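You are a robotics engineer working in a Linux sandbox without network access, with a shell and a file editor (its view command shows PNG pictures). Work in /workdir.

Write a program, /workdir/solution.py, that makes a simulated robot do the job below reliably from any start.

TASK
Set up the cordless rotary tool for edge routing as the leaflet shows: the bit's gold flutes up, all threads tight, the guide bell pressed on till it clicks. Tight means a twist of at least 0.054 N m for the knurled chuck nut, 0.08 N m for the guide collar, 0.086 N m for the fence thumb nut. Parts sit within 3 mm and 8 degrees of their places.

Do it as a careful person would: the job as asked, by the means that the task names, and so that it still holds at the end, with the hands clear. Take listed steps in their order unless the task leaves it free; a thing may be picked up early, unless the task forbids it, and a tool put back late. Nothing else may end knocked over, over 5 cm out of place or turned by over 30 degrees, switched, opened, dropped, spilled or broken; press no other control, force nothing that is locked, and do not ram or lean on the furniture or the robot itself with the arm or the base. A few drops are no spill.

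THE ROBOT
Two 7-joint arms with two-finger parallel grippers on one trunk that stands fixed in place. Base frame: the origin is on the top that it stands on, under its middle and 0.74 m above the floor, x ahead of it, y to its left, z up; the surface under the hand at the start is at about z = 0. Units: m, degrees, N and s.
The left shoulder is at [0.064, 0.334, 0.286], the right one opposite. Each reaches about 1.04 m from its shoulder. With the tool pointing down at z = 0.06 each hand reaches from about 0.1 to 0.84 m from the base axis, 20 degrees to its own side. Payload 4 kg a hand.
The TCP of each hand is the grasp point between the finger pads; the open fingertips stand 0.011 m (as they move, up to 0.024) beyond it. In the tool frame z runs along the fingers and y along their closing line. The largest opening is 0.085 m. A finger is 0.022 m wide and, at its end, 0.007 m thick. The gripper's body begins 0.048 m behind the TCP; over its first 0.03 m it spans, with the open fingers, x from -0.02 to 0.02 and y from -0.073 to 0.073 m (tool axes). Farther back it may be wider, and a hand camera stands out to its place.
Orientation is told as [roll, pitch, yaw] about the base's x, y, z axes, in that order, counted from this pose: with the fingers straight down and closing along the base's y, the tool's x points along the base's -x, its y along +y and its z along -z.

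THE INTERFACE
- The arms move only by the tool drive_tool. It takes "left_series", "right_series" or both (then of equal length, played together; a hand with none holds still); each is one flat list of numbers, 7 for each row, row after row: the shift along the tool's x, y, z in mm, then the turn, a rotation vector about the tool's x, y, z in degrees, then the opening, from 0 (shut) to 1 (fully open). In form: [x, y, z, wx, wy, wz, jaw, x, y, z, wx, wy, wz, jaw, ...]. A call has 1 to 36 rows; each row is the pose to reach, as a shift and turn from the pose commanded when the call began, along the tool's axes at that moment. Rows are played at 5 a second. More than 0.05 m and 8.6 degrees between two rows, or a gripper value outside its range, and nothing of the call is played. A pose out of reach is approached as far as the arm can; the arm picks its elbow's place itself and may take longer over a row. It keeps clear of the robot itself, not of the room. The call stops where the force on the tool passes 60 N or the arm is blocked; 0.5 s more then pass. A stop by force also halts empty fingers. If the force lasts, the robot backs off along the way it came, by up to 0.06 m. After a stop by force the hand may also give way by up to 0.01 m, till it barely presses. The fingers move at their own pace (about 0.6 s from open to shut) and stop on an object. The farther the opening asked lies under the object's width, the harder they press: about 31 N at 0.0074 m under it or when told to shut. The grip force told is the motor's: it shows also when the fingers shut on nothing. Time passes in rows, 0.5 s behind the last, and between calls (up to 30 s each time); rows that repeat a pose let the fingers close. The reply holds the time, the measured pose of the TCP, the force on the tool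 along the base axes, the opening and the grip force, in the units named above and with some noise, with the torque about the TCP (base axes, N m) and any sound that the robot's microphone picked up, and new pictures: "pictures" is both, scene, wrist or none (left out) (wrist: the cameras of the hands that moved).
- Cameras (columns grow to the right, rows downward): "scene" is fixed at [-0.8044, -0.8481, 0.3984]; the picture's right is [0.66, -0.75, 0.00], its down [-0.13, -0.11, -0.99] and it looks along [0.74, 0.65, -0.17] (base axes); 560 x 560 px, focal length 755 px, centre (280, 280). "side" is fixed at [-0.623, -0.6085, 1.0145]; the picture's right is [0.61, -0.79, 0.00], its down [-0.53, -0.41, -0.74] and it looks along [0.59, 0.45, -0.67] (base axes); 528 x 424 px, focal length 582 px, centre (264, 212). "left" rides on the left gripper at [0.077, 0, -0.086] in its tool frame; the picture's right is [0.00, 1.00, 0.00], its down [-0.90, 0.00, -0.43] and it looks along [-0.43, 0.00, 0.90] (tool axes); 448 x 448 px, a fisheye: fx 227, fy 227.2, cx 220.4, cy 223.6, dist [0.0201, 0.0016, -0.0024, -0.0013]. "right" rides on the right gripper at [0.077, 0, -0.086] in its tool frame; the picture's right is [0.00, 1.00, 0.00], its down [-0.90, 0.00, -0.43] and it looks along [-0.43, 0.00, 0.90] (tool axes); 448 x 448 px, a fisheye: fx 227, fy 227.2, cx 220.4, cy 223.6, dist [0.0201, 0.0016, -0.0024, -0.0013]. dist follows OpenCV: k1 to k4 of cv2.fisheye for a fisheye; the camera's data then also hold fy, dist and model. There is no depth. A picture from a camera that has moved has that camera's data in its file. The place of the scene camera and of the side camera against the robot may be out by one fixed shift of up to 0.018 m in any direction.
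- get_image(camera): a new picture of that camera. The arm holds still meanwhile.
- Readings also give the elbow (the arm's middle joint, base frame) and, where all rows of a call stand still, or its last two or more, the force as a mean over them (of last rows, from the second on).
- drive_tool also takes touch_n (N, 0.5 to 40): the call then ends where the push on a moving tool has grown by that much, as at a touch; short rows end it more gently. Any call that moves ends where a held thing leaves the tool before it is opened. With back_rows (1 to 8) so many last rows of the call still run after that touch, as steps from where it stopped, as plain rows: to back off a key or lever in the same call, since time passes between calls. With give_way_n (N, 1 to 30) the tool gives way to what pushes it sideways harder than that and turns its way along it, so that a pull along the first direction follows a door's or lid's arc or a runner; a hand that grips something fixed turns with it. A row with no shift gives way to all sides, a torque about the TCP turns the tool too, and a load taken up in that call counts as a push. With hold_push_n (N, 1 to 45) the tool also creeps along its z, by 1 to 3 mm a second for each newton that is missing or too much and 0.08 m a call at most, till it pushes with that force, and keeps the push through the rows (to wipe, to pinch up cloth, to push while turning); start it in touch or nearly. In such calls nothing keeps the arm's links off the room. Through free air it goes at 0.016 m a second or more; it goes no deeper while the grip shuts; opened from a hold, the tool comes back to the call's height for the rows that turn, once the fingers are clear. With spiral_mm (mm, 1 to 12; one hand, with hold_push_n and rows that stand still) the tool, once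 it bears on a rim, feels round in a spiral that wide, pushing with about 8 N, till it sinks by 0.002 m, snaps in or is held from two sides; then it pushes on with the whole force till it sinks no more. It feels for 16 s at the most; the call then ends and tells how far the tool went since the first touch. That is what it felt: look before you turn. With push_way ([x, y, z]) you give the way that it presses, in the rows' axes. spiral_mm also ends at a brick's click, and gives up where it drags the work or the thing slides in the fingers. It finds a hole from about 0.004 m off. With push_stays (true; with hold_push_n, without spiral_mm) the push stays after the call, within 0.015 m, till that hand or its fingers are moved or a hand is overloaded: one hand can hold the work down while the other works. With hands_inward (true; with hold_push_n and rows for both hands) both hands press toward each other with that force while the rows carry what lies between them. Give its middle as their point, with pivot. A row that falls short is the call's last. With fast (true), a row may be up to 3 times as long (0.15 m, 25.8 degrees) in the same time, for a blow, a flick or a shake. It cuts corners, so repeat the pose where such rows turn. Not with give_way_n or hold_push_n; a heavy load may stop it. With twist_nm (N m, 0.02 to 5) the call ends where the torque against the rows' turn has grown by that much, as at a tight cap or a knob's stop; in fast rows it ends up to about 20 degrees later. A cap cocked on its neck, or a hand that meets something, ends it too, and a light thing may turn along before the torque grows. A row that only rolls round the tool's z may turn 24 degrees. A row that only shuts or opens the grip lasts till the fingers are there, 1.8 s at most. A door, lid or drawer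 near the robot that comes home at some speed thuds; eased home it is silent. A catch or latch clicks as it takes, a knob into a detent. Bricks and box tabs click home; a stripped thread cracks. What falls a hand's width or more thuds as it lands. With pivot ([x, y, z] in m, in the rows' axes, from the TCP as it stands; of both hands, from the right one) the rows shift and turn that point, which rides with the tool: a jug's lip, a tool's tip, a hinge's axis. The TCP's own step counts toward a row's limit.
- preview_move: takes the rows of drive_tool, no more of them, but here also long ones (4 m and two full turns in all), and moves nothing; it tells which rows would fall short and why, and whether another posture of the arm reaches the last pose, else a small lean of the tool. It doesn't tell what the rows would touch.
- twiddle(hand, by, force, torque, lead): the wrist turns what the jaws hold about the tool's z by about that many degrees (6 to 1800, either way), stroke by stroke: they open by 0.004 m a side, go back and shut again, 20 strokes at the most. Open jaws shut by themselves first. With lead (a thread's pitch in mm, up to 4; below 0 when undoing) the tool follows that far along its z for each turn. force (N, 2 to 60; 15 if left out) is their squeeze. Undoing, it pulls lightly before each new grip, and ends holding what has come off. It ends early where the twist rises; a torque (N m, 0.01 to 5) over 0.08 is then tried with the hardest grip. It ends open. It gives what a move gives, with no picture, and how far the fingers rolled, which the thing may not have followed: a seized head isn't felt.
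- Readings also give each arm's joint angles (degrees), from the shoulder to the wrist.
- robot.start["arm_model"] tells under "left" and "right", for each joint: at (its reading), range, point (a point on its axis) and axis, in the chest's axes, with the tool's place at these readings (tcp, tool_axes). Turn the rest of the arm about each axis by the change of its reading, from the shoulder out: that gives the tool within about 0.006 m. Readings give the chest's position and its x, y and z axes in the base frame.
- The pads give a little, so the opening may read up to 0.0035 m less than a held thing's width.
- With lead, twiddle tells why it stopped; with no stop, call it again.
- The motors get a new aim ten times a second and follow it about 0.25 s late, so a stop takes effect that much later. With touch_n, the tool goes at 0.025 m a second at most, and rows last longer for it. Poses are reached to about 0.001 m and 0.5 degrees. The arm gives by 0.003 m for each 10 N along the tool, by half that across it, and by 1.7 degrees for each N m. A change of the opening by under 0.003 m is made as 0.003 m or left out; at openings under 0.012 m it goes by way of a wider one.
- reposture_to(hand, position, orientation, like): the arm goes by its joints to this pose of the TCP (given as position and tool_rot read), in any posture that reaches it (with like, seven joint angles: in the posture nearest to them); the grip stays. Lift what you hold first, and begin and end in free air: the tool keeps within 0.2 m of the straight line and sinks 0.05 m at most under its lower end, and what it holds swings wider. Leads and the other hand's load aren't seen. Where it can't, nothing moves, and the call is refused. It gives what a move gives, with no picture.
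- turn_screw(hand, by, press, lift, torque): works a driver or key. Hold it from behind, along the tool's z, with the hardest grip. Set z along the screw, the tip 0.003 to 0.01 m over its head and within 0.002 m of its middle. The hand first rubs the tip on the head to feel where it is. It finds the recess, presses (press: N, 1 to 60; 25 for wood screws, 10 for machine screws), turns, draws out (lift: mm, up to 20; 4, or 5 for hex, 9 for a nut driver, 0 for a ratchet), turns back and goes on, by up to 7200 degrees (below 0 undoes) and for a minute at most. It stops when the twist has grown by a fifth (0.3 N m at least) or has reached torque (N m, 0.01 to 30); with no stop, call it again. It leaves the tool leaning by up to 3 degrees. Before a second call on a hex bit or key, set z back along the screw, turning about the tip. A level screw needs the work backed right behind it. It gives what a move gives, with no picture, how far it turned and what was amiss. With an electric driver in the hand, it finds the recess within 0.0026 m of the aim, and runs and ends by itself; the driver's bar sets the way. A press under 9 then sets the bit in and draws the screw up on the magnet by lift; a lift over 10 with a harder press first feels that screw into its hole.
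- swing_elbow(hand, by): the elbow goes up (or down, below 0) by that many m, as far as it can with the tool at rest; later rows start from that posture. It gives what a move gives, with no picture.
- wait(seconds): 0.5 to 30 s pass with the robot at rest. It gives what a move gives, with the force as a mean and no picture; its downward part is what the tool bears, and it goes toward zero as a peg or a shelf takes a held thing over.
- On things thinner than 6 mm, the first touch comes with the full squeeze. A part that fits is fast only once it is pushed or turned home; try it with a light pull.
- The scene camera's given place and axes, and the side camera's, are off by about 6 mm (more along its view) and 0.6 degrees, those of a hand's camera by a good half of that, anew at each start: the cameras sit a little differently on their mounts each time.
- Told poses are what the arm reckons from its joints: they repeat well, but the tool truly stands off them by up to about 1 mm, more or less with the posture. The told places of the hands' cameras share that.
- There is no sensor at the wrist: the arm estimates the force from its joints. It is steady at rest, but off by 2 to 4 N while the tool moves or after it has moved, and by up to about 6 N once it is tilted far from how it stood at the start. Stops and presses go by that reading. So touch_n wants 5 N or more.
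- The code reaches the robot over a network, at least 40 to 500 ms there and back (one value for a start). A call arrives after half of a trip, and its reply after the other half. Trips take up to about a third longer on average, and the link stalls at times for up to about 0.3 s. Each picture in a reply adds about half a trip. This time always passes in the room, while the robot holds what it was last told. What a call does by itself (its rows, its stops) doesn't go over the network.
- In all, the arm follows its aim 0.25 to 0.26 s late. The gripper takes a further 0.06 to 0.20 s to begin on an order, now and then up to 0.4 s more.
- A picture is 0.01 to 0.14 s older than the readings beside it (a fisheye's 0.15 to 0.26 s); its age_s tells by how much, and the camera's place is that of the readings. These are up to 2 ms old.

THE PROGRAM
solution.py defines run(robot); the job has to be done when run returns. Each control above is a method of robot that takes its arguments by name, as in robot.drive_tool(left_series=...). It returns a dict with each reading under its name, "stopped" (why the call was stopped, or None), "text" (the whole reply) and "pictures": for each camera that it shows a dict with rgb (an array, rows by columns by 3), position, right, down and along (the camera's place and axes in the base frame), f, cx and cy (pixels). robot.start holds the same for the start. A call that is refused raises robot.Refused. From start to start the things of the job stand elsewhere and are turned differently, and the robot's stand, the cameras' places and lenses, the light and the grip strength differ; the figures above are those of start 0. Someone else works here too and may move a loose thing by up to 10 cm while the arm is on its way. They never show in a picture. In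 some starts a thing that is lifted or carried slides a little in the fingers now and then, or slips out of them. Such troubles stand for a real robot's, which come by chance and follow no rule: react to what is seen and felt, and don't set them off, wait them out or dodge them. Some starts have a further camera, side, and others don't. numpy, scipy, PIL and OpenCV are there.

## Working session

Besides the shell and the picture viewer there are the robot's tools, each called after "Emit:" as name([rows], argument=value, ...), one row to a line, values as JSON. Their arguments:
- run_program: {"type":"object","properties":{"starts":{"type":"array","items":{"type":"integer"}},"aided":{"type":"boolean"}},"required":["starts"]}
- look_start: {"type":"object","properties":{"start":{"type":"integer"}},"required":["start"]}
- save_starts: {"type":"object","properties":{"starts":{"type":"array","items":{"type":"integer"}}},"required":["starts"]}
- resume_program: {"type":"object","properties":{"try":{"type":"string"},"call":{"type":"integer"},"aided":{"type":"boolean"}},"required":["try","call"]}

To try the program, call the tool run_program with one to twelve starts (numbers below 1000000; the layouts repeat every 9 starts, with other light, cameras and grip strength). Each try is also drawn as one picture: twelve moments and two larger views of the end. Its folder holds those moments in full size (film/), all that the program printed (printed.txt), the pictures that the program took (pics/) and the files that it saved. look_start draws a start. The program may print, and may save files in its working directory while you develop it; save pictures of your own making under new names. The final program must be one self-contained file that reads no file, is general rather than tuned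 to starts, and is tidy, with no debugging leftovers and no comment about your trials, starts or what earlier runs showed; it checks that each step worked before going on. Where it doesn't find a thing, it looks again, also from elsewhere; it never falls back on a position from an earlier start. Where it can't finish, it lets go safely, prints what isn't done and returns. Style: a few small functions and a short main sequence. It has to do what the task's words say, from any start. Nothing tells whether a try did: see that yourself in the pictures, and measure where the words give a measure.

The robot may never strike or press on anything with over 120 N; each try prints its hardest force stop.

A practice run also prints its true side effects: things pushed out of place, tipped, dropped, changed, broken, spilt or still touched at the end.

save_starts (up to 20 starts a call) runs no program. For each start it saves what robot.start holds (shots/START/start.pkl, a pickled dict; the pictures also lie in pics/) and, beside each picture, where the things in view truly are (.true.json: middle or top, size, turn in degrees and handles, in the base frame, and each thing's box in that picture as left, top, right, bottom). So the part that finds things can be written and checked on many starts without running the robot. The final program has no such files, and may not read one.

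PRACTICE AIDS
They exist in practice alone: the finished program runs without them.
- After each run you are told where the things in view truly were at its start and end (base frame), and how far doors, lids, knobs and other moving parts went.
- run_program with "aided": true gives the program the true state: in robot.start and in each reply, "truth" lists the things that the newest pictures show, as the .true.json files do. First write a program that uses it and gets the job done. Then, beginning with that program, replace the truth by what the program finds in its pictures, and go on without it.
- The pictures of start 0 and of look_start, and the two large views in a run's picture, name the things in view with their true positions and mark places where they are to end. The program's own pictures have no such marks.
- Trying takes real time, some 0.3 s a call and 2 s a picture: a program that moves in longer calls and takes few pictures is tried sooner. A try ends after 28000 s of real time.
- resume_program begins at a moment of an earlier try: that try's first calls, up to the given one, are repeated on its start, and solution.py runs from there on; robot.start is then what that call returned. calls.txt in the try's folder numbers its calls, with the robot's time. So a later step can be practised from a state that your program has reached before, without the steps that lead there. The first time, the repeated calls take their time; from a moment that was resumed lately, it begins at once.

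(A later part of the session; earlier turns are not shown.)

Emit:
run_program(starts=[4,6,7,2])

```text
start 4: the program ran to its end; ended at 148 s after 114 calls; force stops 0; side effects: none; picture: runs/015_start4/film.png
truly, at the start (base frame, m): collet middle [0.155, 0.13, 0.023], turned -90.0 degrees; fluted trimming bit middle [0.155, 0.18, 0.041], turned -90.0 degrees; edge fence middle [0.256, -0.209, 0.009], turned -95.0 degrees; knurled chuck nut middle [0.141, 0.235, 0.023], turned -90.0 degrees; guide collar middle [0.034, 0.123, 0.017], turned -96.0 degrees; guide bell middle [0.15, -0.155, 0.036], turned -111.0 degrees; fence thumb nut middle [0.008, -0.13, 0.007], turned -104.0 degrees; fence thumb nut middle [0.014, -0.088, 0.007], turned -81.0 degrees; edge guide leaflet middle [0.333, 0.119, 0.133], turned -91.0 degrees; cordless rotary tool middle [0.125, 0.0, 0.087], turned -90.0 degrees; sander leaflet middle [0.339, -0.6, 0.133], turned -90.0 degrees
truly, at the end (base frame, m): fluted trimming bit middle [0.155, 0.18, 0.041], turned -90.0 degrees; edge fence middle [0.256, -0.209, 0.009], turned -95.0 degrees; knurled chuck nut middle [0.141, 0.235, 0.023], turned -90.0 degrees; guide collar middle [0.034, 0.123, 0.017], turned -96.0 degrees; guide bell middle [0.15, -0.155, 0.036], turned -111.0 degrees; fence thumb nut middle [0.008, -0.13, 0.007], turned -104.0 degrees; fence thumb nut middle [0.014, -0.088, 0.007], turned -81.0 degrees; cordless rotary tool middle [0.125, 0.0, 0.087], turned -90.0 degrees; worn sanding sleeve middle [0.125, -0.69, 0.117], turned -90.0 degrees; edge guide leaflet middle [0.333, 0.119, 0.133], turned -91.0 degrees; new rubber drum middle [0.145, -0.86, 0.03], turned -90.0 degrees
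  12.   -90.  ]
    cannot follow [ 40.   0. 290.   0.] [40.  0. 60.  0.] 0
    cannot follow [  0.  60. 290.  90.] [ 0. 60. 40. 90.] 0
mast [False, False, True, True]
    spot collet 2 [153.7  129.95  33.   180.  ] 0.75
  plan collet 180.0 0 [np.float64(145.0), np.float64(215.0)]
    spot bit 2 [153.92 179.27  70.   180.  ] 0.30
  plan bit 180.0 0 [np.float64(145.0), np.float64(215.0)]
    spot chuck nut 2 [140.59 234.39  34.   180.  ] 0.98
    spot chuck nut 2 [149.29 107.47  22.   180.  ] 0.53
    cannot follow [140.59 234.39 290.     0.  ] [140.59 234.39  90.   -60.  ] 0
    cannot follow [140.59 234.39 290.   -65.  ] [140.59 234.39  90.   -30.  ] 0
    cannot follow [174.86 175.04 290.   -60.  ] [148.06 221.45  90.   -60.  ] 15
    cannot follow [189.05 185.93 290.   -45.  ] [151.16 223.82  90.   -45.  ] 15
    cannot follow [199.95 200.12 290.   -30.  ] [153.54 226.92  90.   -30.  ] 15
    cannot follow [213.91 107.39 290.   -60.  ] [156.18 207.39  90.   -60.  ] 30
    cannot follow [282.24 272.35 290.    15.  ] [170.7  242.46  90.    15.  ] 30
    cannot follow [244.29 130.7  290.   -45.  ] [162.64 212.35  90.   -45.  ] 30
    cannot follow [246.64  50.71 290.   -60.  ] [162.73 196.05  90.   -60.  ] 40
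    cannot follow [290.57  84.42 290.   -45.  ] [171.9  203.08  90.   -45.  ] 40
    cannot follow [345.46 289.29 290.    15.  ] [183.36 245.85  90.    15.  ] 40
the chuck nut stands where the hand cannot get at it
    spot guide collar 2 [ 34.76 122.21  33.   180.  ] 0.80
  plan guide collar 195.0 0 [np.float64(160.0), np.float64(230.0)]
    spot tool shaft 1 [124.86  -1.54 167.01 -90.  ] 0.45
    spot tool shaft 1 [124.    -0.57 167.01 -90.  ] 0.98
    spot tool shaft 1 [125.11  -0.57 167.01 -90.  ] 0.86
    spot tool shaft 1 [125.48  -0.2  167.01 -90.  ] 0.73
    spot tool shaft 1 [125.35  -1.06 167.01 -90.  ] 0.75
  tri tool shaft [124.79   0.12 167.02 -90.  ] guess [124.37  -0.57 167.01 -90.  ] mount [0.76 0.68 2.6 ] [-0.18 -0.2  -0.11] each [123.96  -0.89 167.01 -90.  ] [125.2   -1.14 167.01 -90.  ] [125.78  -0.65 167.01 -90.  ] [124.64  -1.71 167.01 -90.  ]
    spot guide bell 2 [ 156.05 -142.44   53.   -111.  ] 0.81
  plan guide bell -111.0 0 [np.float64(-146.0), np.float64(-76.0)]
    spot fence 2 [ 257.61 -208.93   10.    -96.  ] 0.97
  plan fence -96.0 0 [np.float64(-131.0), np.float64(-61.0)]
    spot thumb nut 2 [  10.38 -130.1    14.    -90.  ] 0.62
  plan thumb nut -90.0 0 [np.float64(-125.0), np.float64(-55.0)]
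real 208.47880840301514

start 6: the program ran to its end; ended at 168 s after 106 calls; force stops 0; side effects: none; picture: runs/015_start6/film.png
truly, at the start (base frame, m): collet middle [0.155, 0.08, 0.023], turned -90.0 degrees; fluted trimming bit middle [0.155, 0.13, 0.041], turned -90.0 degrees; edge fence middle [0.16, -0.338, 0.009], turned -104.0 degrees; knurled chuck nut middle [0.164, 0.19, 0.023], turned -85.0 degrees; guide collar middle [0.01, 0.093, 0.017], turned -102.0 degrees; guide bell middle [0.227, -0.228, 0.036], turned -114.0 degrees; fence thumb nut middle [0.088, -0.151, 0.007], turned -123.0 degrees; fence thumb nut middle [-0.045, -0.201, 0.007], turned -107.0 degrees; edge guide leaflet middle [0.311, 0.096, 0.133], turned -86.0 degrees; sander leaflet middle [0.339, -0.65, 0.133], turned -90.0 degrees; scrap tray middle [0.115, -0.52, 0.015], turned -90.0 degrees; cordless rotary tool middle [0.125, -0.05, 0.087], turned -90.0 degrees
truly, at the end (base frame, m): collet middle [0.155, 0.08, 0.023], turned -90.0 degrees; fluted trimming bit middle [0.155, 0.13, 0.041], turned -90.0 degrees; edge fence middle [0.16, -0.338, 0.009], turned -104.0 degrees; knurled chuck nut middle [0.164, 0.19, 0.023], turned -85.0 degrees; guide collar middle [0.01, 0.093, 0.017], turned -102.0 degrees; guide bell middle [0.227, -0.228, 0.036], turned -114.0 degrees; fence thumb nut middle [0.088, -0.151, 0.007], turned -123.0 degrees; fence thumb nut middle [-0.045, -0.201, 0.007], turned -107.0 degrees; cordless rotary tool middle [0.125, -0.05, 0.087], turned -90.0 degrees; worn sanding sleeve middle [0.125, -0.74, 0.117], turned -90.0 degrees; edge guide leaflet middle [0.311, 0.096, 0.133], turned -86.0 degrees; new rubber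 drum middle [0.145, -0.91, 0.03], turned -90.0 degrees; sander leaflet middle [0.339, -0.65, 0.133], turned -90.0 degrees
spot tool shaft 1 [121.32 -51.51 167.   -90.  ] 0.96
    spot tool shaft 1 [123.72 -47.17 167.   -90.  ] 0.97
    spot tool shaft 1 [122.22 -48.99 167.   -90.  ] 0.98
    spot tool shaft 1 [122.55 -51.74 167.   -90.  ] 0.98
    spot tool shaft 1 [120.04 -49.82 167.   -90.  ] 0.98
  tri tool shaft [124.96 -50.16 167.03 -90.  ] guess [117.93 -52.35 167.   -90.  ] mount [-1.19  2.65  7.61] [-0.4   0.18  0.45] each [121.29 -51.48 167.   -90.  ] [123.7  -47.08 167.   -90.  ] [122.07 -48.95 167.   -90.  ] [122.42 -51.54 167.   -90.  ] [120.17 -49.58 167.   -90.  ]
shaft [124.96 -50.16 167.03 -90.  ] rack [147.66 128.78  12.   -90.  ]
    cannot follow [ 40.   0. 290.   0.] [40.  0. 60.  0.] 0
    cannot follow [  0.  60. 290.  90.] [ 0. 60. 40. 90.] 0
mast [False, False, True, True]
    spot collet 2 [155.24  80.    33.   180.  ] 0.74
  plan collet 180.0 0 [np.float64(145.0), np.float64(215.0)]
    spot bit 2 [155.36 129.55  70.   180.  ] 0.41
  plan bit 180.0 0 [np.float64(145.0), np.float64(215.0)]
    spot chuck nut 2 [163.9  189.59  34.   180.  ] 0.97
    spot chuck nut 2 [159.11 130.    22.   180.  ] 0.47
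  plan chuck nut 180.0 0 [np.float64(145.0), np.float64(215.0)]
    spot guide collar 2 [ 10.38  93.21  33.   180.  ] 0.82
  plan guide collar 90.0 0 [np.float64(55.0), np.float64(125.0)]
    spot tool shaft 1 [124.96 -50.16 167.03 -90.  ] 0.78
    spot tool shaft 1 [122.73 -48.67 167.03 -90.  ] 0.96
    spot tool shaft 1 [122.72 -50.91 167.03 -90.  ] 0.95
    spot tool shaft 1 [124.59 -52.02 167.03 -90.  ] 0.90
    spot tool shaft 1 [123.48 -50.66 167.03 -90.  ] 0.48
  tri tool shaft [125.3  -49.38 167.   -90.  ] guess [124.96 -50.16 167.03 -90.  ] mount [-2.84  0.51 -5.45] [-0.15  0.1   0.26] each [124.71 -50.5  167.03 -90.  ] [122.77 -48.5  167.03 -90.  ] [122.61 -50.76 167.03 -90.  ] [124.43 -51.97 167.03 -90.  ]
    spot guide bell 2 [ 231.95 -214.58   53.   -114.  ] 0.82
  plan guide bell -114.0 0 [np.float64(-149.0), np.float64(-79.0)]
    spot fence 2 [ 161.09 -334.84   10.   -105.  ] 0.92
    cannot follow [ 234.03 -354.38  290.    -15.  ] [ 182.26 -340.51   90.    -15.  ] 15
    cannot follow [ 317.24 -376.68  290.    -15.  ] [ 205.71 -346.79   90.    -15.  ] 30
    cannot follow [ 387.04 -395.38  290.    -15.  ] [ 224.94 -351.95   90.    -15.  ] 40
the fence stands where the hand cannot get at it
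    spot thumb nut 2 [ -44.45 -199.58   14.    -90.  ] 0.95
  plan thumb nut -150.0 0 [np.float64(-185.0), np.float64(-115.0)]
real 200.27381682395935

start 7: the program ran to its end; ended at 168 s after 105 calls; force stops 0; side effects: none; picture: runs/015_start7/film.png
truly, at the start (base frame, m): collet middle [0.155, 0.08, 0.023], turned -90.0 degrees; fluted trimming bit middle [0.155, 0.13, 0.041], turned -90.0 degrees; edge fence middle [0.29, -0.298, 0.009], turned -112.0 degrees; knurled chuck nut middle [0.164, 0.167, 0.023], turned -89.0 degrees; guide collar middle [0.091, 0.151, 0.017], turned -86.0 degrees; guide bell middle [0.173, -0.202, 0.036], turned -92.0 degrees; fence thumb nut middle [0.058, -0.183, 0.007], turned -91.0 degrees; fence thumb nut middle [0.024, -0.252, 0.007], turned -70.0 degrees; edge guide leaflet middle [0.313, 0.086, 0.133], turned -82.0 degrees; cordless rotary tool middle [0.125, -0.05, 0.087], turned -90.0 degrees; sander leaflet middle [0.339, -0.65, 0.133], turned -90.0 degrees; scrap tray middle [0.115, -0.52, 0.015], turned -90.0 degrees
truly, at the end (base frame, m): edge fence middle [0.29, -0.298, 0.009], turned -112.0 degrees; knurled chuck nut middle [0.164, 0.167, 0.023], turned -89.0 degrees; guide collar middle [0.091, 0.151, 0.017], turned -86.0 degrees; guide bell middle [0.173, -0.202, 0.036], turned -92.0 degrees; fence thumb nut middle [0.058, -0.183, 0.007], turned -91.0 degrees; fence thumb nut middle [0.024, -0.252, 0.007], turned -70.0 degrees; cordless rotary tool middle [0.125, -0.05, 0.087], turned -90.0 degrees; worn sanding sleeve middle [0.125, -0.74, 0.117], turned -90.0 degrees; edge guide leaflet middle [0.313, 0.086, 0.133], turned -82.0 degrees; new rubber drum middle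 [0.145, -0.91, 0.03], turned -90.0 degrees; sander leaflet middle [0.339, -0.65, 0.133], turned -90.0 degrees
    spot tool stand 2 [130.  -48.4  46.  -90. ] 0.58
    spot rack 2 [159.23 129.78  12.   -90.  ] 0.98
    spot tool shaft 1 [125.84 -45.07 167.   -90.  ] 0.94
    spot tool shaft 1 [125.51 -47.8  167.   -90.  ] 0.95
    spot tool shaft 1 [124.06 -48.7  167.   -90.  ] 0.98
    spot tool shaft 1 [123.18 -50.48 167.   -90.  ] 0.96
    spot tool shaft 1 [125.86 -48.82 167.   -90.  ] 0.94
  tri tool shaft [125.18 -50.45 166.94 -90.  ] guess [130.  -48.4 167.  -90. ] mount [ -1.55   0.07 -11.72] [0.02 0.01 0.16] each [125.89 -45.13 167.   -90.  ] [125.35 -47.91 167.   -90.  ] [123.98 -48.62 167.   -90.  ] [123.33 -50.6  167.   -90.  ] [125.9 -49.  167.  -90. ]
shaft [125.18 -50.45 166.94 -90.  ] rack [159.23 129.78  12.   -90.  ]
    cannot follow [ 40.   0. 290.   0.] [40.  0. 60.  0.] 0
    cannot follow [  0.  60. 290.  90.] [ 0. 60. 40. 90.] 0
mast [False, False, True, True]
    spot collet 2 [154.67  79.74  33.   180.  ] 0.68
  plan collet 180.0 0 [np.float64(145.0), np.float64(215.0)]
    spot bit 2 [155.37 129.07  70.   180.  ] 0.24
  plan bit 180.0 0 [np.float64(145.0), np.float64(215.0)]
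    spot chuck nut 2 [164.07 166.27  34.   180.  ] 0.97
    spot chuck nut 2 [169.65 169.18  22.   180.  ] 0.76
  plan chuck nut 210.0 0 [np.float64(150.0), np.float64(210.0)]
    spot guide collar 2 [ 91.87 149.66  33.   180.  ] 0.79
  plan guide collar 180.0 0 [np.float64(145.0), np.float64(215.0)]
    spot tool shaft 1 [128.12 -52.89 166.94 -90.  ] 0.80
    spot tool shaft 1 [124.81 -53.78 166.94 -90.  ] 0.98
    spot tool shaft 1 [127.39 -53.4  166.94 -90.  ] 0.96
    spot tool shaft 1 [129.25 -51.19 166.94 -90.  ] 0.95
    spot tool shaft 1 [127.63 -53.88 166.94 -90.  ] 0.89
  tri tool shaft [125.5  -50.33 166.93 -90.  ] guess [125.18 -50.45 166.94 -90.  ] mount [ 1.56  2.23 -0.06] [-0.2   0.11 -0.13] each [127.82 -53.3  166.94 -90.  ] [124.57 -53.89 166.94 -90.  ] [127.34 -53.5  166.94 -90.  ] [129.06 -51.24 166.94 -90.  ] [127.41 -53.66 166.94 -90.  ]
    spot guide bell 2 [ 173.45 -188.42   53.    -93.  ] 0.81
  plan guide bell -93.0 0 [np.float64(-128.0), np.float64(-58.0)]
    spot fence 2 [ 288.48 -297.03   10.   -111.  ] 0.97
  plan fence -111.0 0 [np.float64(-146.0), np.float64(-76.0)]
    spot thumb nut 2 [  24.23 -252.4    14.    -90.  ] 0.88
  plan thumb nut -225.0 15 [np.float64(-225.0)]
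real 193.78208422660828

start 2: the program ran to its end; ended at 155 s after 113 calls; force stops 0; side effects: none; picture: runs/015_start2/film.png
truly, at the start (base frame, m): collet middle [0.155, 0.08, 0.023], turned -90.0 degrees; fluted trimming bit middle [0.155, 0.13, 0.041], turned -90.0 degrees; edge fence middle [0.26, -0.335, 0.009], turned -70.0 degrees; knurled chuck nut middle [0.153, 0.165, 0.023], turned -100.0 degrees; guide collar middle [0.029, 0.106, 0.017], turned -91.0 degrees; guide bell middle [0.272, -0.203, 0.036], turned -94.0 degrees; fence thumb nut middle [0.129, -0.213, 0.007], turned -98.0 degrees; fence thumb nut middle [-0.03, -0.251, 0.007], turned -72.0 degrees; edge guide leaflet middle [0.301, 0.15, 0.133], turned -93.0 degrees; sander leaflet middle [0.339, -0.65, 0.133], turned -90.0 degrees; cordless rotary tool middle [0.125, -0.05, 0.087], turned -90.0 degrees
truly, at the end (base frame, m): collet middle [0.155, 0.08, 0.023], turned -90.0 degrees; fluted trimming bit middle [0.155, 0.13, 0.041], turned -90.0 degrees; edge fence middle [0.26, -0.335, 0.009], turned -70.0 degrees; knurled chuck nut middle [0.153, 0.165, 0.023], turned -100.0 degrees; guide collar middle [0.029, 0.106, 0.017], turned -91.0 degrees; guide bell middle [0.272, -0.203, 0.036], turned -94.0 degrees; fence thumb nut middle [0.129, -0.213, 0.007], turned -98.0 degrees; fence thumb nut middle [-0.03, -0.251, 0.007], turned -72.0 degrees; cordless rotary tool middle [0.125, -0.05, 0.087], turned -90.0 degrees; worn sanding sleeve middle [0.125, -0.74, 0.117], turned -90.0 degrees; edge guide leaflet middle [0.301, 0.15, 0.133], turned -93.0 degrees; new rubber drum middle [0.145, -0.91, 0.03], turned -90.0 degrees; sander leaflet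 middle [0.339, -0.65, 0.133], turned -90.0 degrees
.05  12.   -90.  ]
    cannot follow [ 40.   0. 290.   0.] [40.  0. 60.  0.] 0
    cannot follow [  0.  60. 290.  90.] [ 0. 60. 40. 90.] 0
mast [False, False, True, True]
    spot collet 2 [153.85  80.27  33.   180.  ] 0.68
  plan collet 180.0 0 [np.float64(145.0), np.float64(215.0)]
    spot bit 2 [155.11 129.51  70.   180.  ] 0.30
  plan bit 180.0 0 [np.float64(145.0), np.float64(215.0)]
    spot chuck nut 2 [153.04 165.15  34.   180.  ] 0.97
    spot chuck nut 2 [157.82 167.93  22.   180.  ] 0.55
  plan chuck nut 180.0 0 [np.float64(145.0), np.float64(215.0)]
    spot guide collar 2 [ 28.38 106.55  33.   180.  ] 0.81
  plan guide collar 120.0 0 [np.float64(85.0), np.float64(155.0)]
    spot tool shaft 1 [125.86 -53.08 167.   -90.  ] 0.81
    spot tool shaft 1 [121.93 -52.35 167.   -90.  ] 0.97
    spot tool shaft 1 [124.88 -53.84 167.   -90.  ] 0.96
    spot tool shaft 1 [127.83 -53.09 167.   -90.  ] 0.92
    spot tool shaft 1 [124.88 -53.58 167.   -90.  ] 0.88
  tri tool shaft [125.33 -49.66 166.98 -90.  ] guess [124.88 -50.14 167.   -90.  ] mount [-0.95  2.74 -2.43] [-0.37  0.11 -0.1 ] each [126.05 -53.63 167.   -90.  ] [121.83 -52.29 167.   -90.  ] [124.8  -53.83 167.   -90.  ] [127.94 -53.2  167.   -90.  ] [124.75 -54.05 167.   -90.  ]
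    spot guide bell 2 [ 272.5  -189.04   53.    -96.  ] 0.77
  plan guide bell -96.0 0 [np.float64(-131.0), np.float64(-61.0)]
    spot fence 2 [ 259.05 -332.07   10.    -69.  ] 0.95
    cannot follow [ 259.05 -332.07  290.   -104.  ] [ 259.05 -332.07   90.    -69.  ] 0
    cannot follow [ 259.05 -332.07  290.     -9.  ] [ 259.05 -332.07   90.    -69.  ] 0
    cannot follow [ 259.05 -332.07  290.   -129.  ] [ 259.05 -332.07   90.    -69.  ] 0
    cannot follow [ 329.54 -305.02  290.     21.  ] [ 279.51 -324.22   90.     21.  ] 15
    cannot follow [ 286.1  -402.56  290.    -69.  ] [ 266.9  -352.53   90.    -69.  ] 15
    cannot follow [ 409.97 -274.14  290.     21.  ] [ 302.17 -315.52   90.     21.  ] 30
    cannot follow [ 316.98 -482.99  290.    -69.  ] [ 275.6  -375.19   90.    -69.  ] 30
    cannot follow [ 477.43 -248.25  290.     21.  ] [ 320.75 -308.39   90.     21.  ] 40
    cannot follow [ 342.87 -550.45  290.    -69.  ] [ 282.73 -393.78   90.    -69.  ] 40
the fence stands where the hand cannot get at it
    spot thumb nut 2 [ -29.6 -249.3   14.   -90. ] 0.94
    cannot follow [ -29.6 -249.3  290.  -165. ] [ -29.6 -249.3   90.  -225. ] 0
  plan thumb nut -180.0 15 [np.float64(-180.0)]
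real 187.1076843738556
```

```bash
cd /workdir; for d in runs/015*; do echo $d; cut -c1-230 $d/printed.txt; done
```

```text
runs/015_start2
    spot tool stand 2 [133.22 -49.19  46.   -90.  ] 0.59
    spot rack 2 [162.36 132.05  12.   -90.  ] 0.98
    spot tool shaft 1 [131.94 -47.91 167.   -90.  ] 0.87
    spot tool shaft 1 [130.75 -53.5  167.   -90.  ] 0.96
    spot tool shaft 1 [131.67 -48.57 167.   -90.  ] 0.98
    spot tool shaft 1 [128.6  -44.26 167.   -90.  ] 0.96
    spot tool shaft 1 [131.95 -48.76 167.   -90.  ] 0.97
  tri tool shaft [124.88 -50.14 167.   -90.  ] guess [133.22 -49.19 167.   -90.  ] mount [-1.37 -5.7  -3.92] [ 0.2  -0.09  0.16] each [132.14 -48.14 167.   -90.  ] [130.78 -53.67 167.   -90.  ] [131.63 -48.52 167.   -90.  ] [128.4
shaft [124.88 -50.14 167.   -90.  ] rack [162.36 132.05  12.   -90.  ]
    cannot follow [ 40.   0. 290.   0.] [40.  0. 60.  0.] 0
    cannot follow [  0.  60. 290.  90.] [ 0. 60. 40. 90.] 0
mast [False, False, True, True]
    spot collet 2 [153.85  80.27  33.   180.  ] 0.68
  plan collet 180.0 0 [np.float64(145.0), np.float64(215.0)]
    spot bit 2 [155.11 129.51  70.   180.  ] 0.30
  plan bit 180.0 0 [np.float64(145.0), np.float64(215.0)]
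    spot chuck nut 2 [153.04 165.15  34.   180.  ] 0.97
    spot chuck nut 2 [157.82 167.93  22.   180.  ] 0.55
  plan chuck nut 180.0 0 [np.float64(145.0), np.float64(215.0)]
    spot guide collar 2 [ 28.38 106.55  33.   180.  ] 0.81
  plan guide collar 120.0 0 [np.float64(85.0), np.float64(155.0)]
    spot tool shaft 1 [125.86 -53.08 167.   -90.  ] 0.81
    spot tool shaft 1 [121.93 -52.35 167.   -90.  ] 0.97
    spot tool shaft 1 [124.88 -53.84 167.   -90.  ] 0.96
    spot tool shaft 1 [127.83 -53.09 167.   -90.  ] 0.92
    spot tool shaft 1 [124.88 -53.58 167.   -90.  ] 0.88
  tri tool shaft [125.33 -49.66 166.98 -90.  ] guess [124.88 -50.14 167.   -90.  ] mount [-0.95  2.74 -2.43] [-0.37  0.11 -0.1 ] each [126.05 -53.63 167.   -90.  ] [121.83 -52.29 167.   -90.  ] [124.8  -53.83 167.   -90.  ] [127.9
    spot guide bell 2 [ 272.5  -189.04   53.    -96.  ] 0.77
  plan guide bell -96.0 0 [np.float64(-131.0), np.float64(-61.0)]
    spot fence 2 [ 259.05 -332.07   10.    -69.  ] 0.95
    cannot follow [ 259.05 -332.07  290.   -104.  ] [ 259.05 -332.07   90.    -69.  ] 0
    cannot follow [ 259.05 -332.07  290.     -9.  ] [ 259.05 -332.07   90.    -69.  ] 0
    cannot follow [ 259.05 -332.07  290.   -129.  ] [ 259.05 -332.07   90.    -69.  ] 0
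    cannot follow [ 329.54 -305.02  290.     21.  ] [ 279.51 -324.22   90.     21.  ] 15
    cannot follow [ 286.1  -402.56  290.    -69.  ] [ 266.9  -352.53   90.    -69.  ] 15
    cannot follow [ 409.97 -274.14  290.     21.  ] [ 302.17 -315.52   90.     21.  ] 30
    cannot follow [ 316.98 -482.99  290.    -69.  ] [ 275.6  -375.19   90.    -69.  ] 30
    cannot follow [ 477.43 -248.25  290.     21.  ] [ 320.75 -308.39   90.     21.  ] 40
    cannot follow [ 342.87 -550.45  290.    -69.  ] [ 282.73 -393.78   90.    -69.  ] 40
the fence stands where the hand cannot get at it
    spot thumb nut 2 [ -29.6 -249.3   14.   -90. ] 0.94
    cannot follow [ -29.6 -249.3  290.  -165. ] [ -29.6 -249.3   90.  -225. ] 0
  plan thumb nut -180.0 15 [np.float64(-180.0)]
real 187.1076843738556
runs/015_start4
    spot tool stand 2 [128.68  -0.45  46.   -90.  ] 0.57
    spot rack 2 [159.01 179.14  12.   -90.  ] 0.97
    spot tool shaft 1 [128.26  -1.72 167.   -90.  ] 0.98
    spot tool shaft 1 [125.9   -3.85 167.   -90.  ] 0.98
    spot tool shaft 1 [128.07  -1.68 167.   -90.  ] 0.99
    spot tool shaft 1 [127.76   1.09 167.   -90.  ] 0.98
    spot tool shaft 1 [127.84  -1.3  167.   -90.  ] 0.95
  tri tool shaft [124.37  -0.57 167.01 -90.  ] guess [128.68  -0.45 167.   -90.  ] mount [ 2.01 -2.79 -1.5 ] [ 0.15 -0.34  0.2 ] each [128.37  -1.43 167.   -90.  ] [126.    -3.83 167.   -90.  ] [127.95  -1.74 167.   -90.  ] [127.5
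shaft [124.37  -0.57 167.01 -90.  ] rack [159.01 179.14  12.   -90.  ]
    cannot follow [ 40.   0. 290.   0.] [40.  0. 60.  0.] 0
    cannot follow [  0.  60. 290.  90.] [ 0. 60. 40. 90.] 0
mast [False, False, True, True]
    spot collet 2 [153.7  129.95  33.   180.  ] 0.75
  plan collet 180.0 0 [np.float64(145.0), np.float64(215.0)]
    spot bit 2 [153.92 179.27  70.   180.  ] 0.30
  plan bit 180.0 0 [np.float64(145.0), np.float64(215.0)]
    spot chuck nut 2 [140.59 234.39  34.   180.  ] 0.98
    spot chuck nut 2 [149.29 107.47  22.   180.  ] 0.53
    cannot follow [140.59 234.39 290.     0.  ] [140.59 234.39  90.   -60.  ] 0
    cannot follow [140.59 234.39 290.   -65.  ] [140.59 234.39  90.   -30.  ] 0
    cannot follow [174.86 175.04 290.   -60.  ] [148.06 221.45  90.   -60.  ] 15
    cannot follow [189.05 185.93 290.   -45.  ] [151.16 223.82  90.   -45.  ] 15
    cannot follow [199.95 200.12 290.   -30.  ] [153.54 226.92  90.   -30.  ] 15
    cannot follow [213.91 107.39 290.   -60.  ] [156.18 207.39  90.   -60.  ] 30
    cannot follow [282.24 272.35 290.    15.  ] [170.7  242.46  90.    15.  ] 30
    cannot follow [244.29 130.7  290.   -45.  ] [162.64 212.35  90.   -45.  ] 30
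    cannot follow [246.64  50.71 290.   -60.  ] [162.73 196.05  90.   -60.  ] 40
    cannot follow [290.57  84.42 290.   -45.  ] [171.9  203.08  90.   -45.  ] 40
    cannot follow [345.46 289.29 290.    15.  ] [183.36 245.85  90.    15.  ] 40
the chuck nut stands where the hand cannot get at it
    spot guide collar 2 [ 34.76 122.21  33.   180.  ] 0.80
  plan guide collar 195.0 0 [np.float64(160.0), np.float64(230.0)]
    spot tool shaft 1 [124.86  -1.54 167.01 -90.  ] 0.45
    spot tool shaft 1 [124.    -0.57 167.01 -90.  ] 0.98
    spot tool shaft 1 [125.11  -0.57 167.01 -90.  ] 0.86
    spot tool shaft 1 [125.48  -0.2  167.01 -90.  ] 0.73
    spot tool shaft 1 [125.35  -1.06 167.01 -90.  ] 0.75
  tri tool shaft [124.79   0.12 167.02 -90.  ] guess [124.37  -0.57 167.01 -90.  ] mount [0.76 0.68 2.6 ] [-0.18 -0.2  -0.11] each [123.96  -0.89 167.01 -90.  ] [125.2   -1.14 167.01 -90.  ] [125.78  -0.65 167.01 -90.  ] [124.64  
    spot guide bell 2 [ 156.05 -142.44   53.   -111.  ] 0.81
  plan guide bell -111.0 0 [np.float64(-146.0), np.float64(-76.0)]
    spot fence 2 [ 257.61 -208.93   10.    -96.  ] 0.97
  plan fence -96.0 0 [np.float64(-131.0), np.float64(-61.0)]
    spot thumb nut 2 [  10.38 -130.1    14.    -90.  ] 0.62
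  plan thumb nut -90.0 0 [np.float64(-125.0), np.float64(-55.0)]
real 208.47880840301514
runs/015_start6
    spot tool stand 2 [117.93 -52.35  46.   -90.  ] 0.52
    spot rack 2 [147.66 128.78  12.   -90.  ] 0.98
    spot tool shaft 1 [121.32 -51.51 167.   -90.  ] 0.96
    spot tool shaft 1 [123.72 -47.17 167.   -90.  ] 0.97
    spot tool shaft 1 [122.22 -48.99 167.   -90.  ] 0.98
    spot tool shaft 1 [122.55 -51.74 167.   -90.  ] 0.98
    spot tool shaft 1 [120.04 -49.82 167.   -90.  ] 0.98
  tri tool shaft [124.96 -50.16 167.03 -90.  ] guess [117.93 -52.35 167.   -90.  ] mount [-1.19  2.65  7.61] [-0.4   0.18  0.45] each [121.29 -51.48 167.   -90.  ] [123.7  -47.08 167.   -90.  ] [122.07 -48.95 167.   -90.  ] [122.4
shaft [124.96 -50.16 167.03 -90.  ] rack [147.66 128.78  12.   -90.  ]
    cannot follow [ 40.   0. 290.   0.] [40.  0. 60.  0.] 0
    cannot follow [  0.  60. 290.  90.] [ 0. 60. 40. 90.] 0
mast [False, False, True, True]
    spot collet 2 [155.24  80.    33.   180.  ] 0.74
  plan collet 180.0 0 [np.float64(145.0), np.float64(215.0)]
    spot bit 2 [155.36 129.55  70.   180.  ] 0.41
  plan bit 180.0 0 [np.float64(145.0), np.float64(215.0)]
    spot chuck nut 2 [163.9  189.59  34.   180.  ] 0.97
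    spot chuck nut 2 [159.11 130.    22.   180.  ] 0.47
  plan chuck nut 180.0 0 [np.float64(145.0), np.float64(215.0)]
    spot guide collar 2 [ 10.38  93.21  33.   180.  ] 0.82
  plan guide collar 90.0 0 [np.float64(55.0), np.float64(125.0)]
    spot tool shaft 1 [124.96 -50.16 167.03 -90.  ] 0.78
    spot tool shaft 1 [122.73 -48.67 167.03 -90.  ] 0.96
    spot tool shaft 1 [122.72 -50.91 167.03 -90.  ] 0.95
    spot tool shaft 1 [124.59 -52.02 167.03 -90.  ] 0.90
    spot tool shaft 1 [123.48 -50.66 167.03 -90.  ] 0.48
  tri tool shaft [125.3  -49.38 167.   -90.  ] guess [124.96 -50.16 167.03 -90.  ] mount [-2.84  0.51 -5.45] [-0.15  0.1   0.26] each [124.71 -50.5  167.03 -90.  ] [122.77 -48.5  167.03 -90.  ] [122.61 -50.76 167.03 -90.  ] [124.4
    spot guide bell 2 [ 231.95 -214.58   53.   -114.  ] 0.82
  plan guide bell -114.0 0 [np.float64(-149.0), np.float64(-79.0)]
    spot fence 2 [ 161.09 -334.84   10.   -105.  ] 0.92
    cannot follow [ 234.03 -354.38  290.    -15.  ] [ 182.26 -340.51   90.    -15.  ] 15
    cannot follow [ 317.24 -376.68  290.    -15.  ] [ 205.71 -346.79   90.    -15.  ] 30
    cannot follow [ 387.04 -395.38  290.    -15.  ] [ 224.94 -351.95   90.    -15.  ] 40
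the fence stands where the hand cannot get at it
    spot thumb nut 2 [ -44.45 -199.58   14.    -90.  ] 0.95
  plan thumb nut -150.0 0 [np.float64(-185.0), np.float64(-115.0)]
real 200.27381682395935
runs/015_start7
    spot tool stand 2 [130.  -48.4  46.  -90. ] 0.58
    spot rack 2 [159.23 129.78  12.   -90.  ] 0.98
    spot tool shaft 1 [125.84 -45.07 167.   -90.  ] 0.94
    spot tool shaft 1 [125.51 -47.8  167.   -90.  ] 0.95
    spot tool shaft 1 [124.06 -48.7  167.   -90.  ] 0.98
    spot tool shaft 1 [123.18 -50.48 167.   -90.  ] 0.96
    spot tool shaft 1 [125.86 -48.82 167.   -90.  ] 0.94
  tri tool shaft [125.18 -50.45 166.94 -90.  ] guess [130.  -48.4 167.  -90. ] mount [ -1.55   0.07 -11.72] [0.02 0.01 0.16] each [125.89 -45.13 167.   -90.  ] [125.35 -47.91 167.   -90.  ] [123.98 -48.62 167.   -90.  ] [123.33 -5
shaft [125.18 -50.45 166.94 -90.  ] rack [159.23 129.78  12.   -90.  ]
    cannot follow [ 40.   0. 290.   0.] [40.  0. 60.  0.] 0
    cannot follow [  0.  60. 290.  90.] [ 0. 60. 40. 90.] 0
mast [False, False, True, True]
    spot collet 2 [154.67  79.74  33.   180.  ] 0.68
  plan collet 180.0 0 [np.float64(145.0), np.float64(215.0)]
    spot bit 2 [155.37 129.07  70.   180.  ] 0.24
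  plan bit 180.0 0 [np.float64(145.0), np.float64(215.0)]
    spot chuck nut 2 [164.07 166.27  34.   180.  ] 0.97
    spot chuck nut 2 [169.65 169.18  22.   180.  ] 0.76
  plan chuck nut 210.0 0 [np.float64(150.0), np.float64(210.0)]
    spot guide collar 2 [ 91.87 149.66  33.   180.  ] 0.79
  plan guide collar 180.0 0 [np.float64(145.0), np.float64(215.0)]
    spot tool shaft 1 [128.12 -52.89 166.94 -90.  ] 0.80
    spot tool shaft 1 [124.81 -53.78 166.94 -90.  ] 0.98
    spot tool shaft 1 [127.39 -53.4  166.94 -90.  ] 0.96
    spot tool shaft 1 [129.25 -51.19 166.94 -90.  ] 0.95
    spot tool shaft 1 [127.63 -53.88 166.94 -90.  ] 0.89
  tri tool shaft [125.5  -50.33 166.93 -90.  ] guess [125.18 -50.45 166.94 -90.  ] mount [ 1.56  2.23 -0.06] [-0.2   0.11 -0.13] each [127.82 -53.3  166.94 -90.  ] [124.57 -53.89 166.94 -90.  ] [127.34 -53.5  166.94 -90.  ] [129.0
    spot guide bell 2 [ 173.45 -188.42   53.    -93.  ] 0.81
  plan guide bell -93.0 0 [np.float64(-128.0), np.float64(-58.0)]
    spot fence 2 [ 288.48 -297.03   10.   -111.  ] 0.97
  plan fence -111.0 0 [np.float64(-146.0), np.float64(-76.0)]
    spot thumb nut 2 [  24.23 -252.4    14.    -90.  ] 0.88
  plan thumb nut -225.0 15 [np.float64(-225.0)]
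real 193.78208422660828
```

```bash
cd /workdir && ls -la . src dev runs && cat dev/build.sh && wc -l src/*
```

```text
.:
total 80
drwxr-xr-x  8 agent agent  4096 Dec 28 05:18 .
drwxr-xr-x 22 root  root   4096 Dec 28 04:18 ..
drwxr-xr-x  2 agent agent  4096 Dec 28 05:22 dev
drwxr-xr-x  2 agent agent  4096 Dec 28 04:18 pics
drwxr-xr-x 20 agent agent  4096 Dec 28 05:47 runs
drwxr-xr-x 20 agent agent  4096 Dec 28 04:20 shots
-rw-r--r--  1 agent agent 43094 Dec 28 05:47 solution.py
drwxr-xr-x  2 agent agent  4096 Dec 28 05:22 src
drwxr-xr-x  3 agent agent  4096 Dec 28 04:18 start0

dev:
total 14312
drwxr-xr-x 2 agent agent    4096 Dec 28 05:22 .
drwxr-xr-x 8 agent agent    4096 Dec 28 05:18 ..
-rw-r--r-- 1 agent agent 3045187 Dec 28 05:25 a.png
-rw-r--r-- 1 agent agent 2256456 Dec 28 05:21 b.png
-rw-r--r-- 1 agent agent    2178 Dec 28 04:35 ba.py
-rw-r--r-- 1 agent agent    1968 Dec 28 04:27 base.py
-rwxr-xr-x 1 agent agent     168 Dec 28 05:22 build.sh
-rw-r--r-- 1 agent agent    2056 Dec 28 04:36 cam.py
-rw-r--r-- 1 agent agent    1591 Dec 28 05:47 exp.py
-rw-r--r-- 1 agent agent    1911 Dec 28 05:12 fit.py
-rw-r--r-- 1 agent agent     619 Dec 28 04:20 lay.py
-rw-r--r-- 1 agent agent   11038 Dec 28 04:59 lib.py
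-rw-r--r-- 1 agent agent    2328 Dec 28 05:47 log.py
-rw-r--r-- 1 agent agent 2841201 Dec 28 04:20 m_left.png
-rw-r--r-- 1 agent agent 2904580 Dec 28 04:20 m_right.png
-rw-r--r-- 1 agent agent 3517829 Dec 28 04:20 m_scene.png
-rw-r--r-- 1 agent agent     419 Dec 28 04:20 mont.py
-rw-r--r-- 1 agent agent    2519 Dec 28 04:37 ring.py
-rw-r--r-- 1 agent agent     616 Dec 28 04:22 sharp.py
-rw-r--r-- 1 agent agent     685 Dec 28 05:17 t1.py
-rw-r--r-- 1 agent agent    1963 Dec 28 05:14 t2.py
-rw-r--r-- 1 agent agent    2029 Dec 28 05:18 t3.py
-rw-r--r-- 1 agent agent     836 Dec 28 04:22 view.py

runs:
total 80
drwxr-xr-x 20 agent agent 4096 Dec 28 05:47 .
drwxr-xr-x  8 agent agent 4096 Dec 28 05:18 ..
drwxr-xr-x  4 agent agent 4096 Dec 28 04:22 002_start0
drwxr-xr-x  4 agent agent 4096 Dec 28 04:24 003_start17
drwxr-xr-x  4 agent agent 4096 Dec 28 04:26 004_start17
drwxr-xr-x  4 agent agent 4096 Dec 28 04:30 005_start7
drwxr-xr-x  4 agent agent 4096 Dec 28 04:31 006_start7
drwxr-xr-x  4 agent agent 4096 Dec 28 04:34 007_start4
drwxr-xr-x  4 agent agent 4096 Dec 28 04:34 007_start7
drwxr-xr-x  4 agent agent 4096 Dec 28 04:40 008_start17
drwxr-xr-x  4 agent agent 4096 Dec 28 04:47 009_start17
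drwxr-xr-x  4 agent agent 4096 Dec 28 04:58 010_start17
drwxr-xr-x  4 agent agent 4096 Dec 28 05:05 011_start17
drwxr-xr-x  4 agent agent 4096 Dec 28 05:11 012_start17
drwxr-xr-x  4 agent agent 4096 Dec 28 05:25 013_start17
drwxr-xr-x  4 agent agent 4096 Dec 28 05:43 014_start17
drwxr-xr-x  4 agent agent 4096 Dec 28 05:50 015_start2
drwxr-xr-x  4 agent agent 4096 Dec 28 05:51 015_start4
drwxr-xr-x  4 agent agent 4096 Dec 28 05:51 015_start6
drwxr-xr-x  4 agent agent 4096 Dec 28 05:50 015_start7

src:
total 52
drwxr-xr-x 2 agent agent  4096 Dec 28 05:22 .
drwxr-xr-x 8 agent agent  4096 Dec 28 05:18 ..
-rw-r--r-- 1 agent agent  9449 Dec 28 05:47 1_vision.py
-rw-r--r-- 1 agent agent  4010 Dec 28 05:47 2_parts.py
-rw-r--r-- 1 agent agent  8147 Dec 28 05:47 3_hand.py
-rw-r--r-- 1 agent agent 17569 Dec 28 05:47 4_steps.py
#!/bin/bash
cd /workdir; cat src/[0-9]_*.py > solution.py; for f in "$@"; do cat $f >> solution.py; done; python3 -c "import ast;ast.parse(open('solution.py').read())"
  209 src/1_vision.py
   80 src/2_parts.py
  168 src/3_hand.py
  387 src/4_steps.py
  844 total
```

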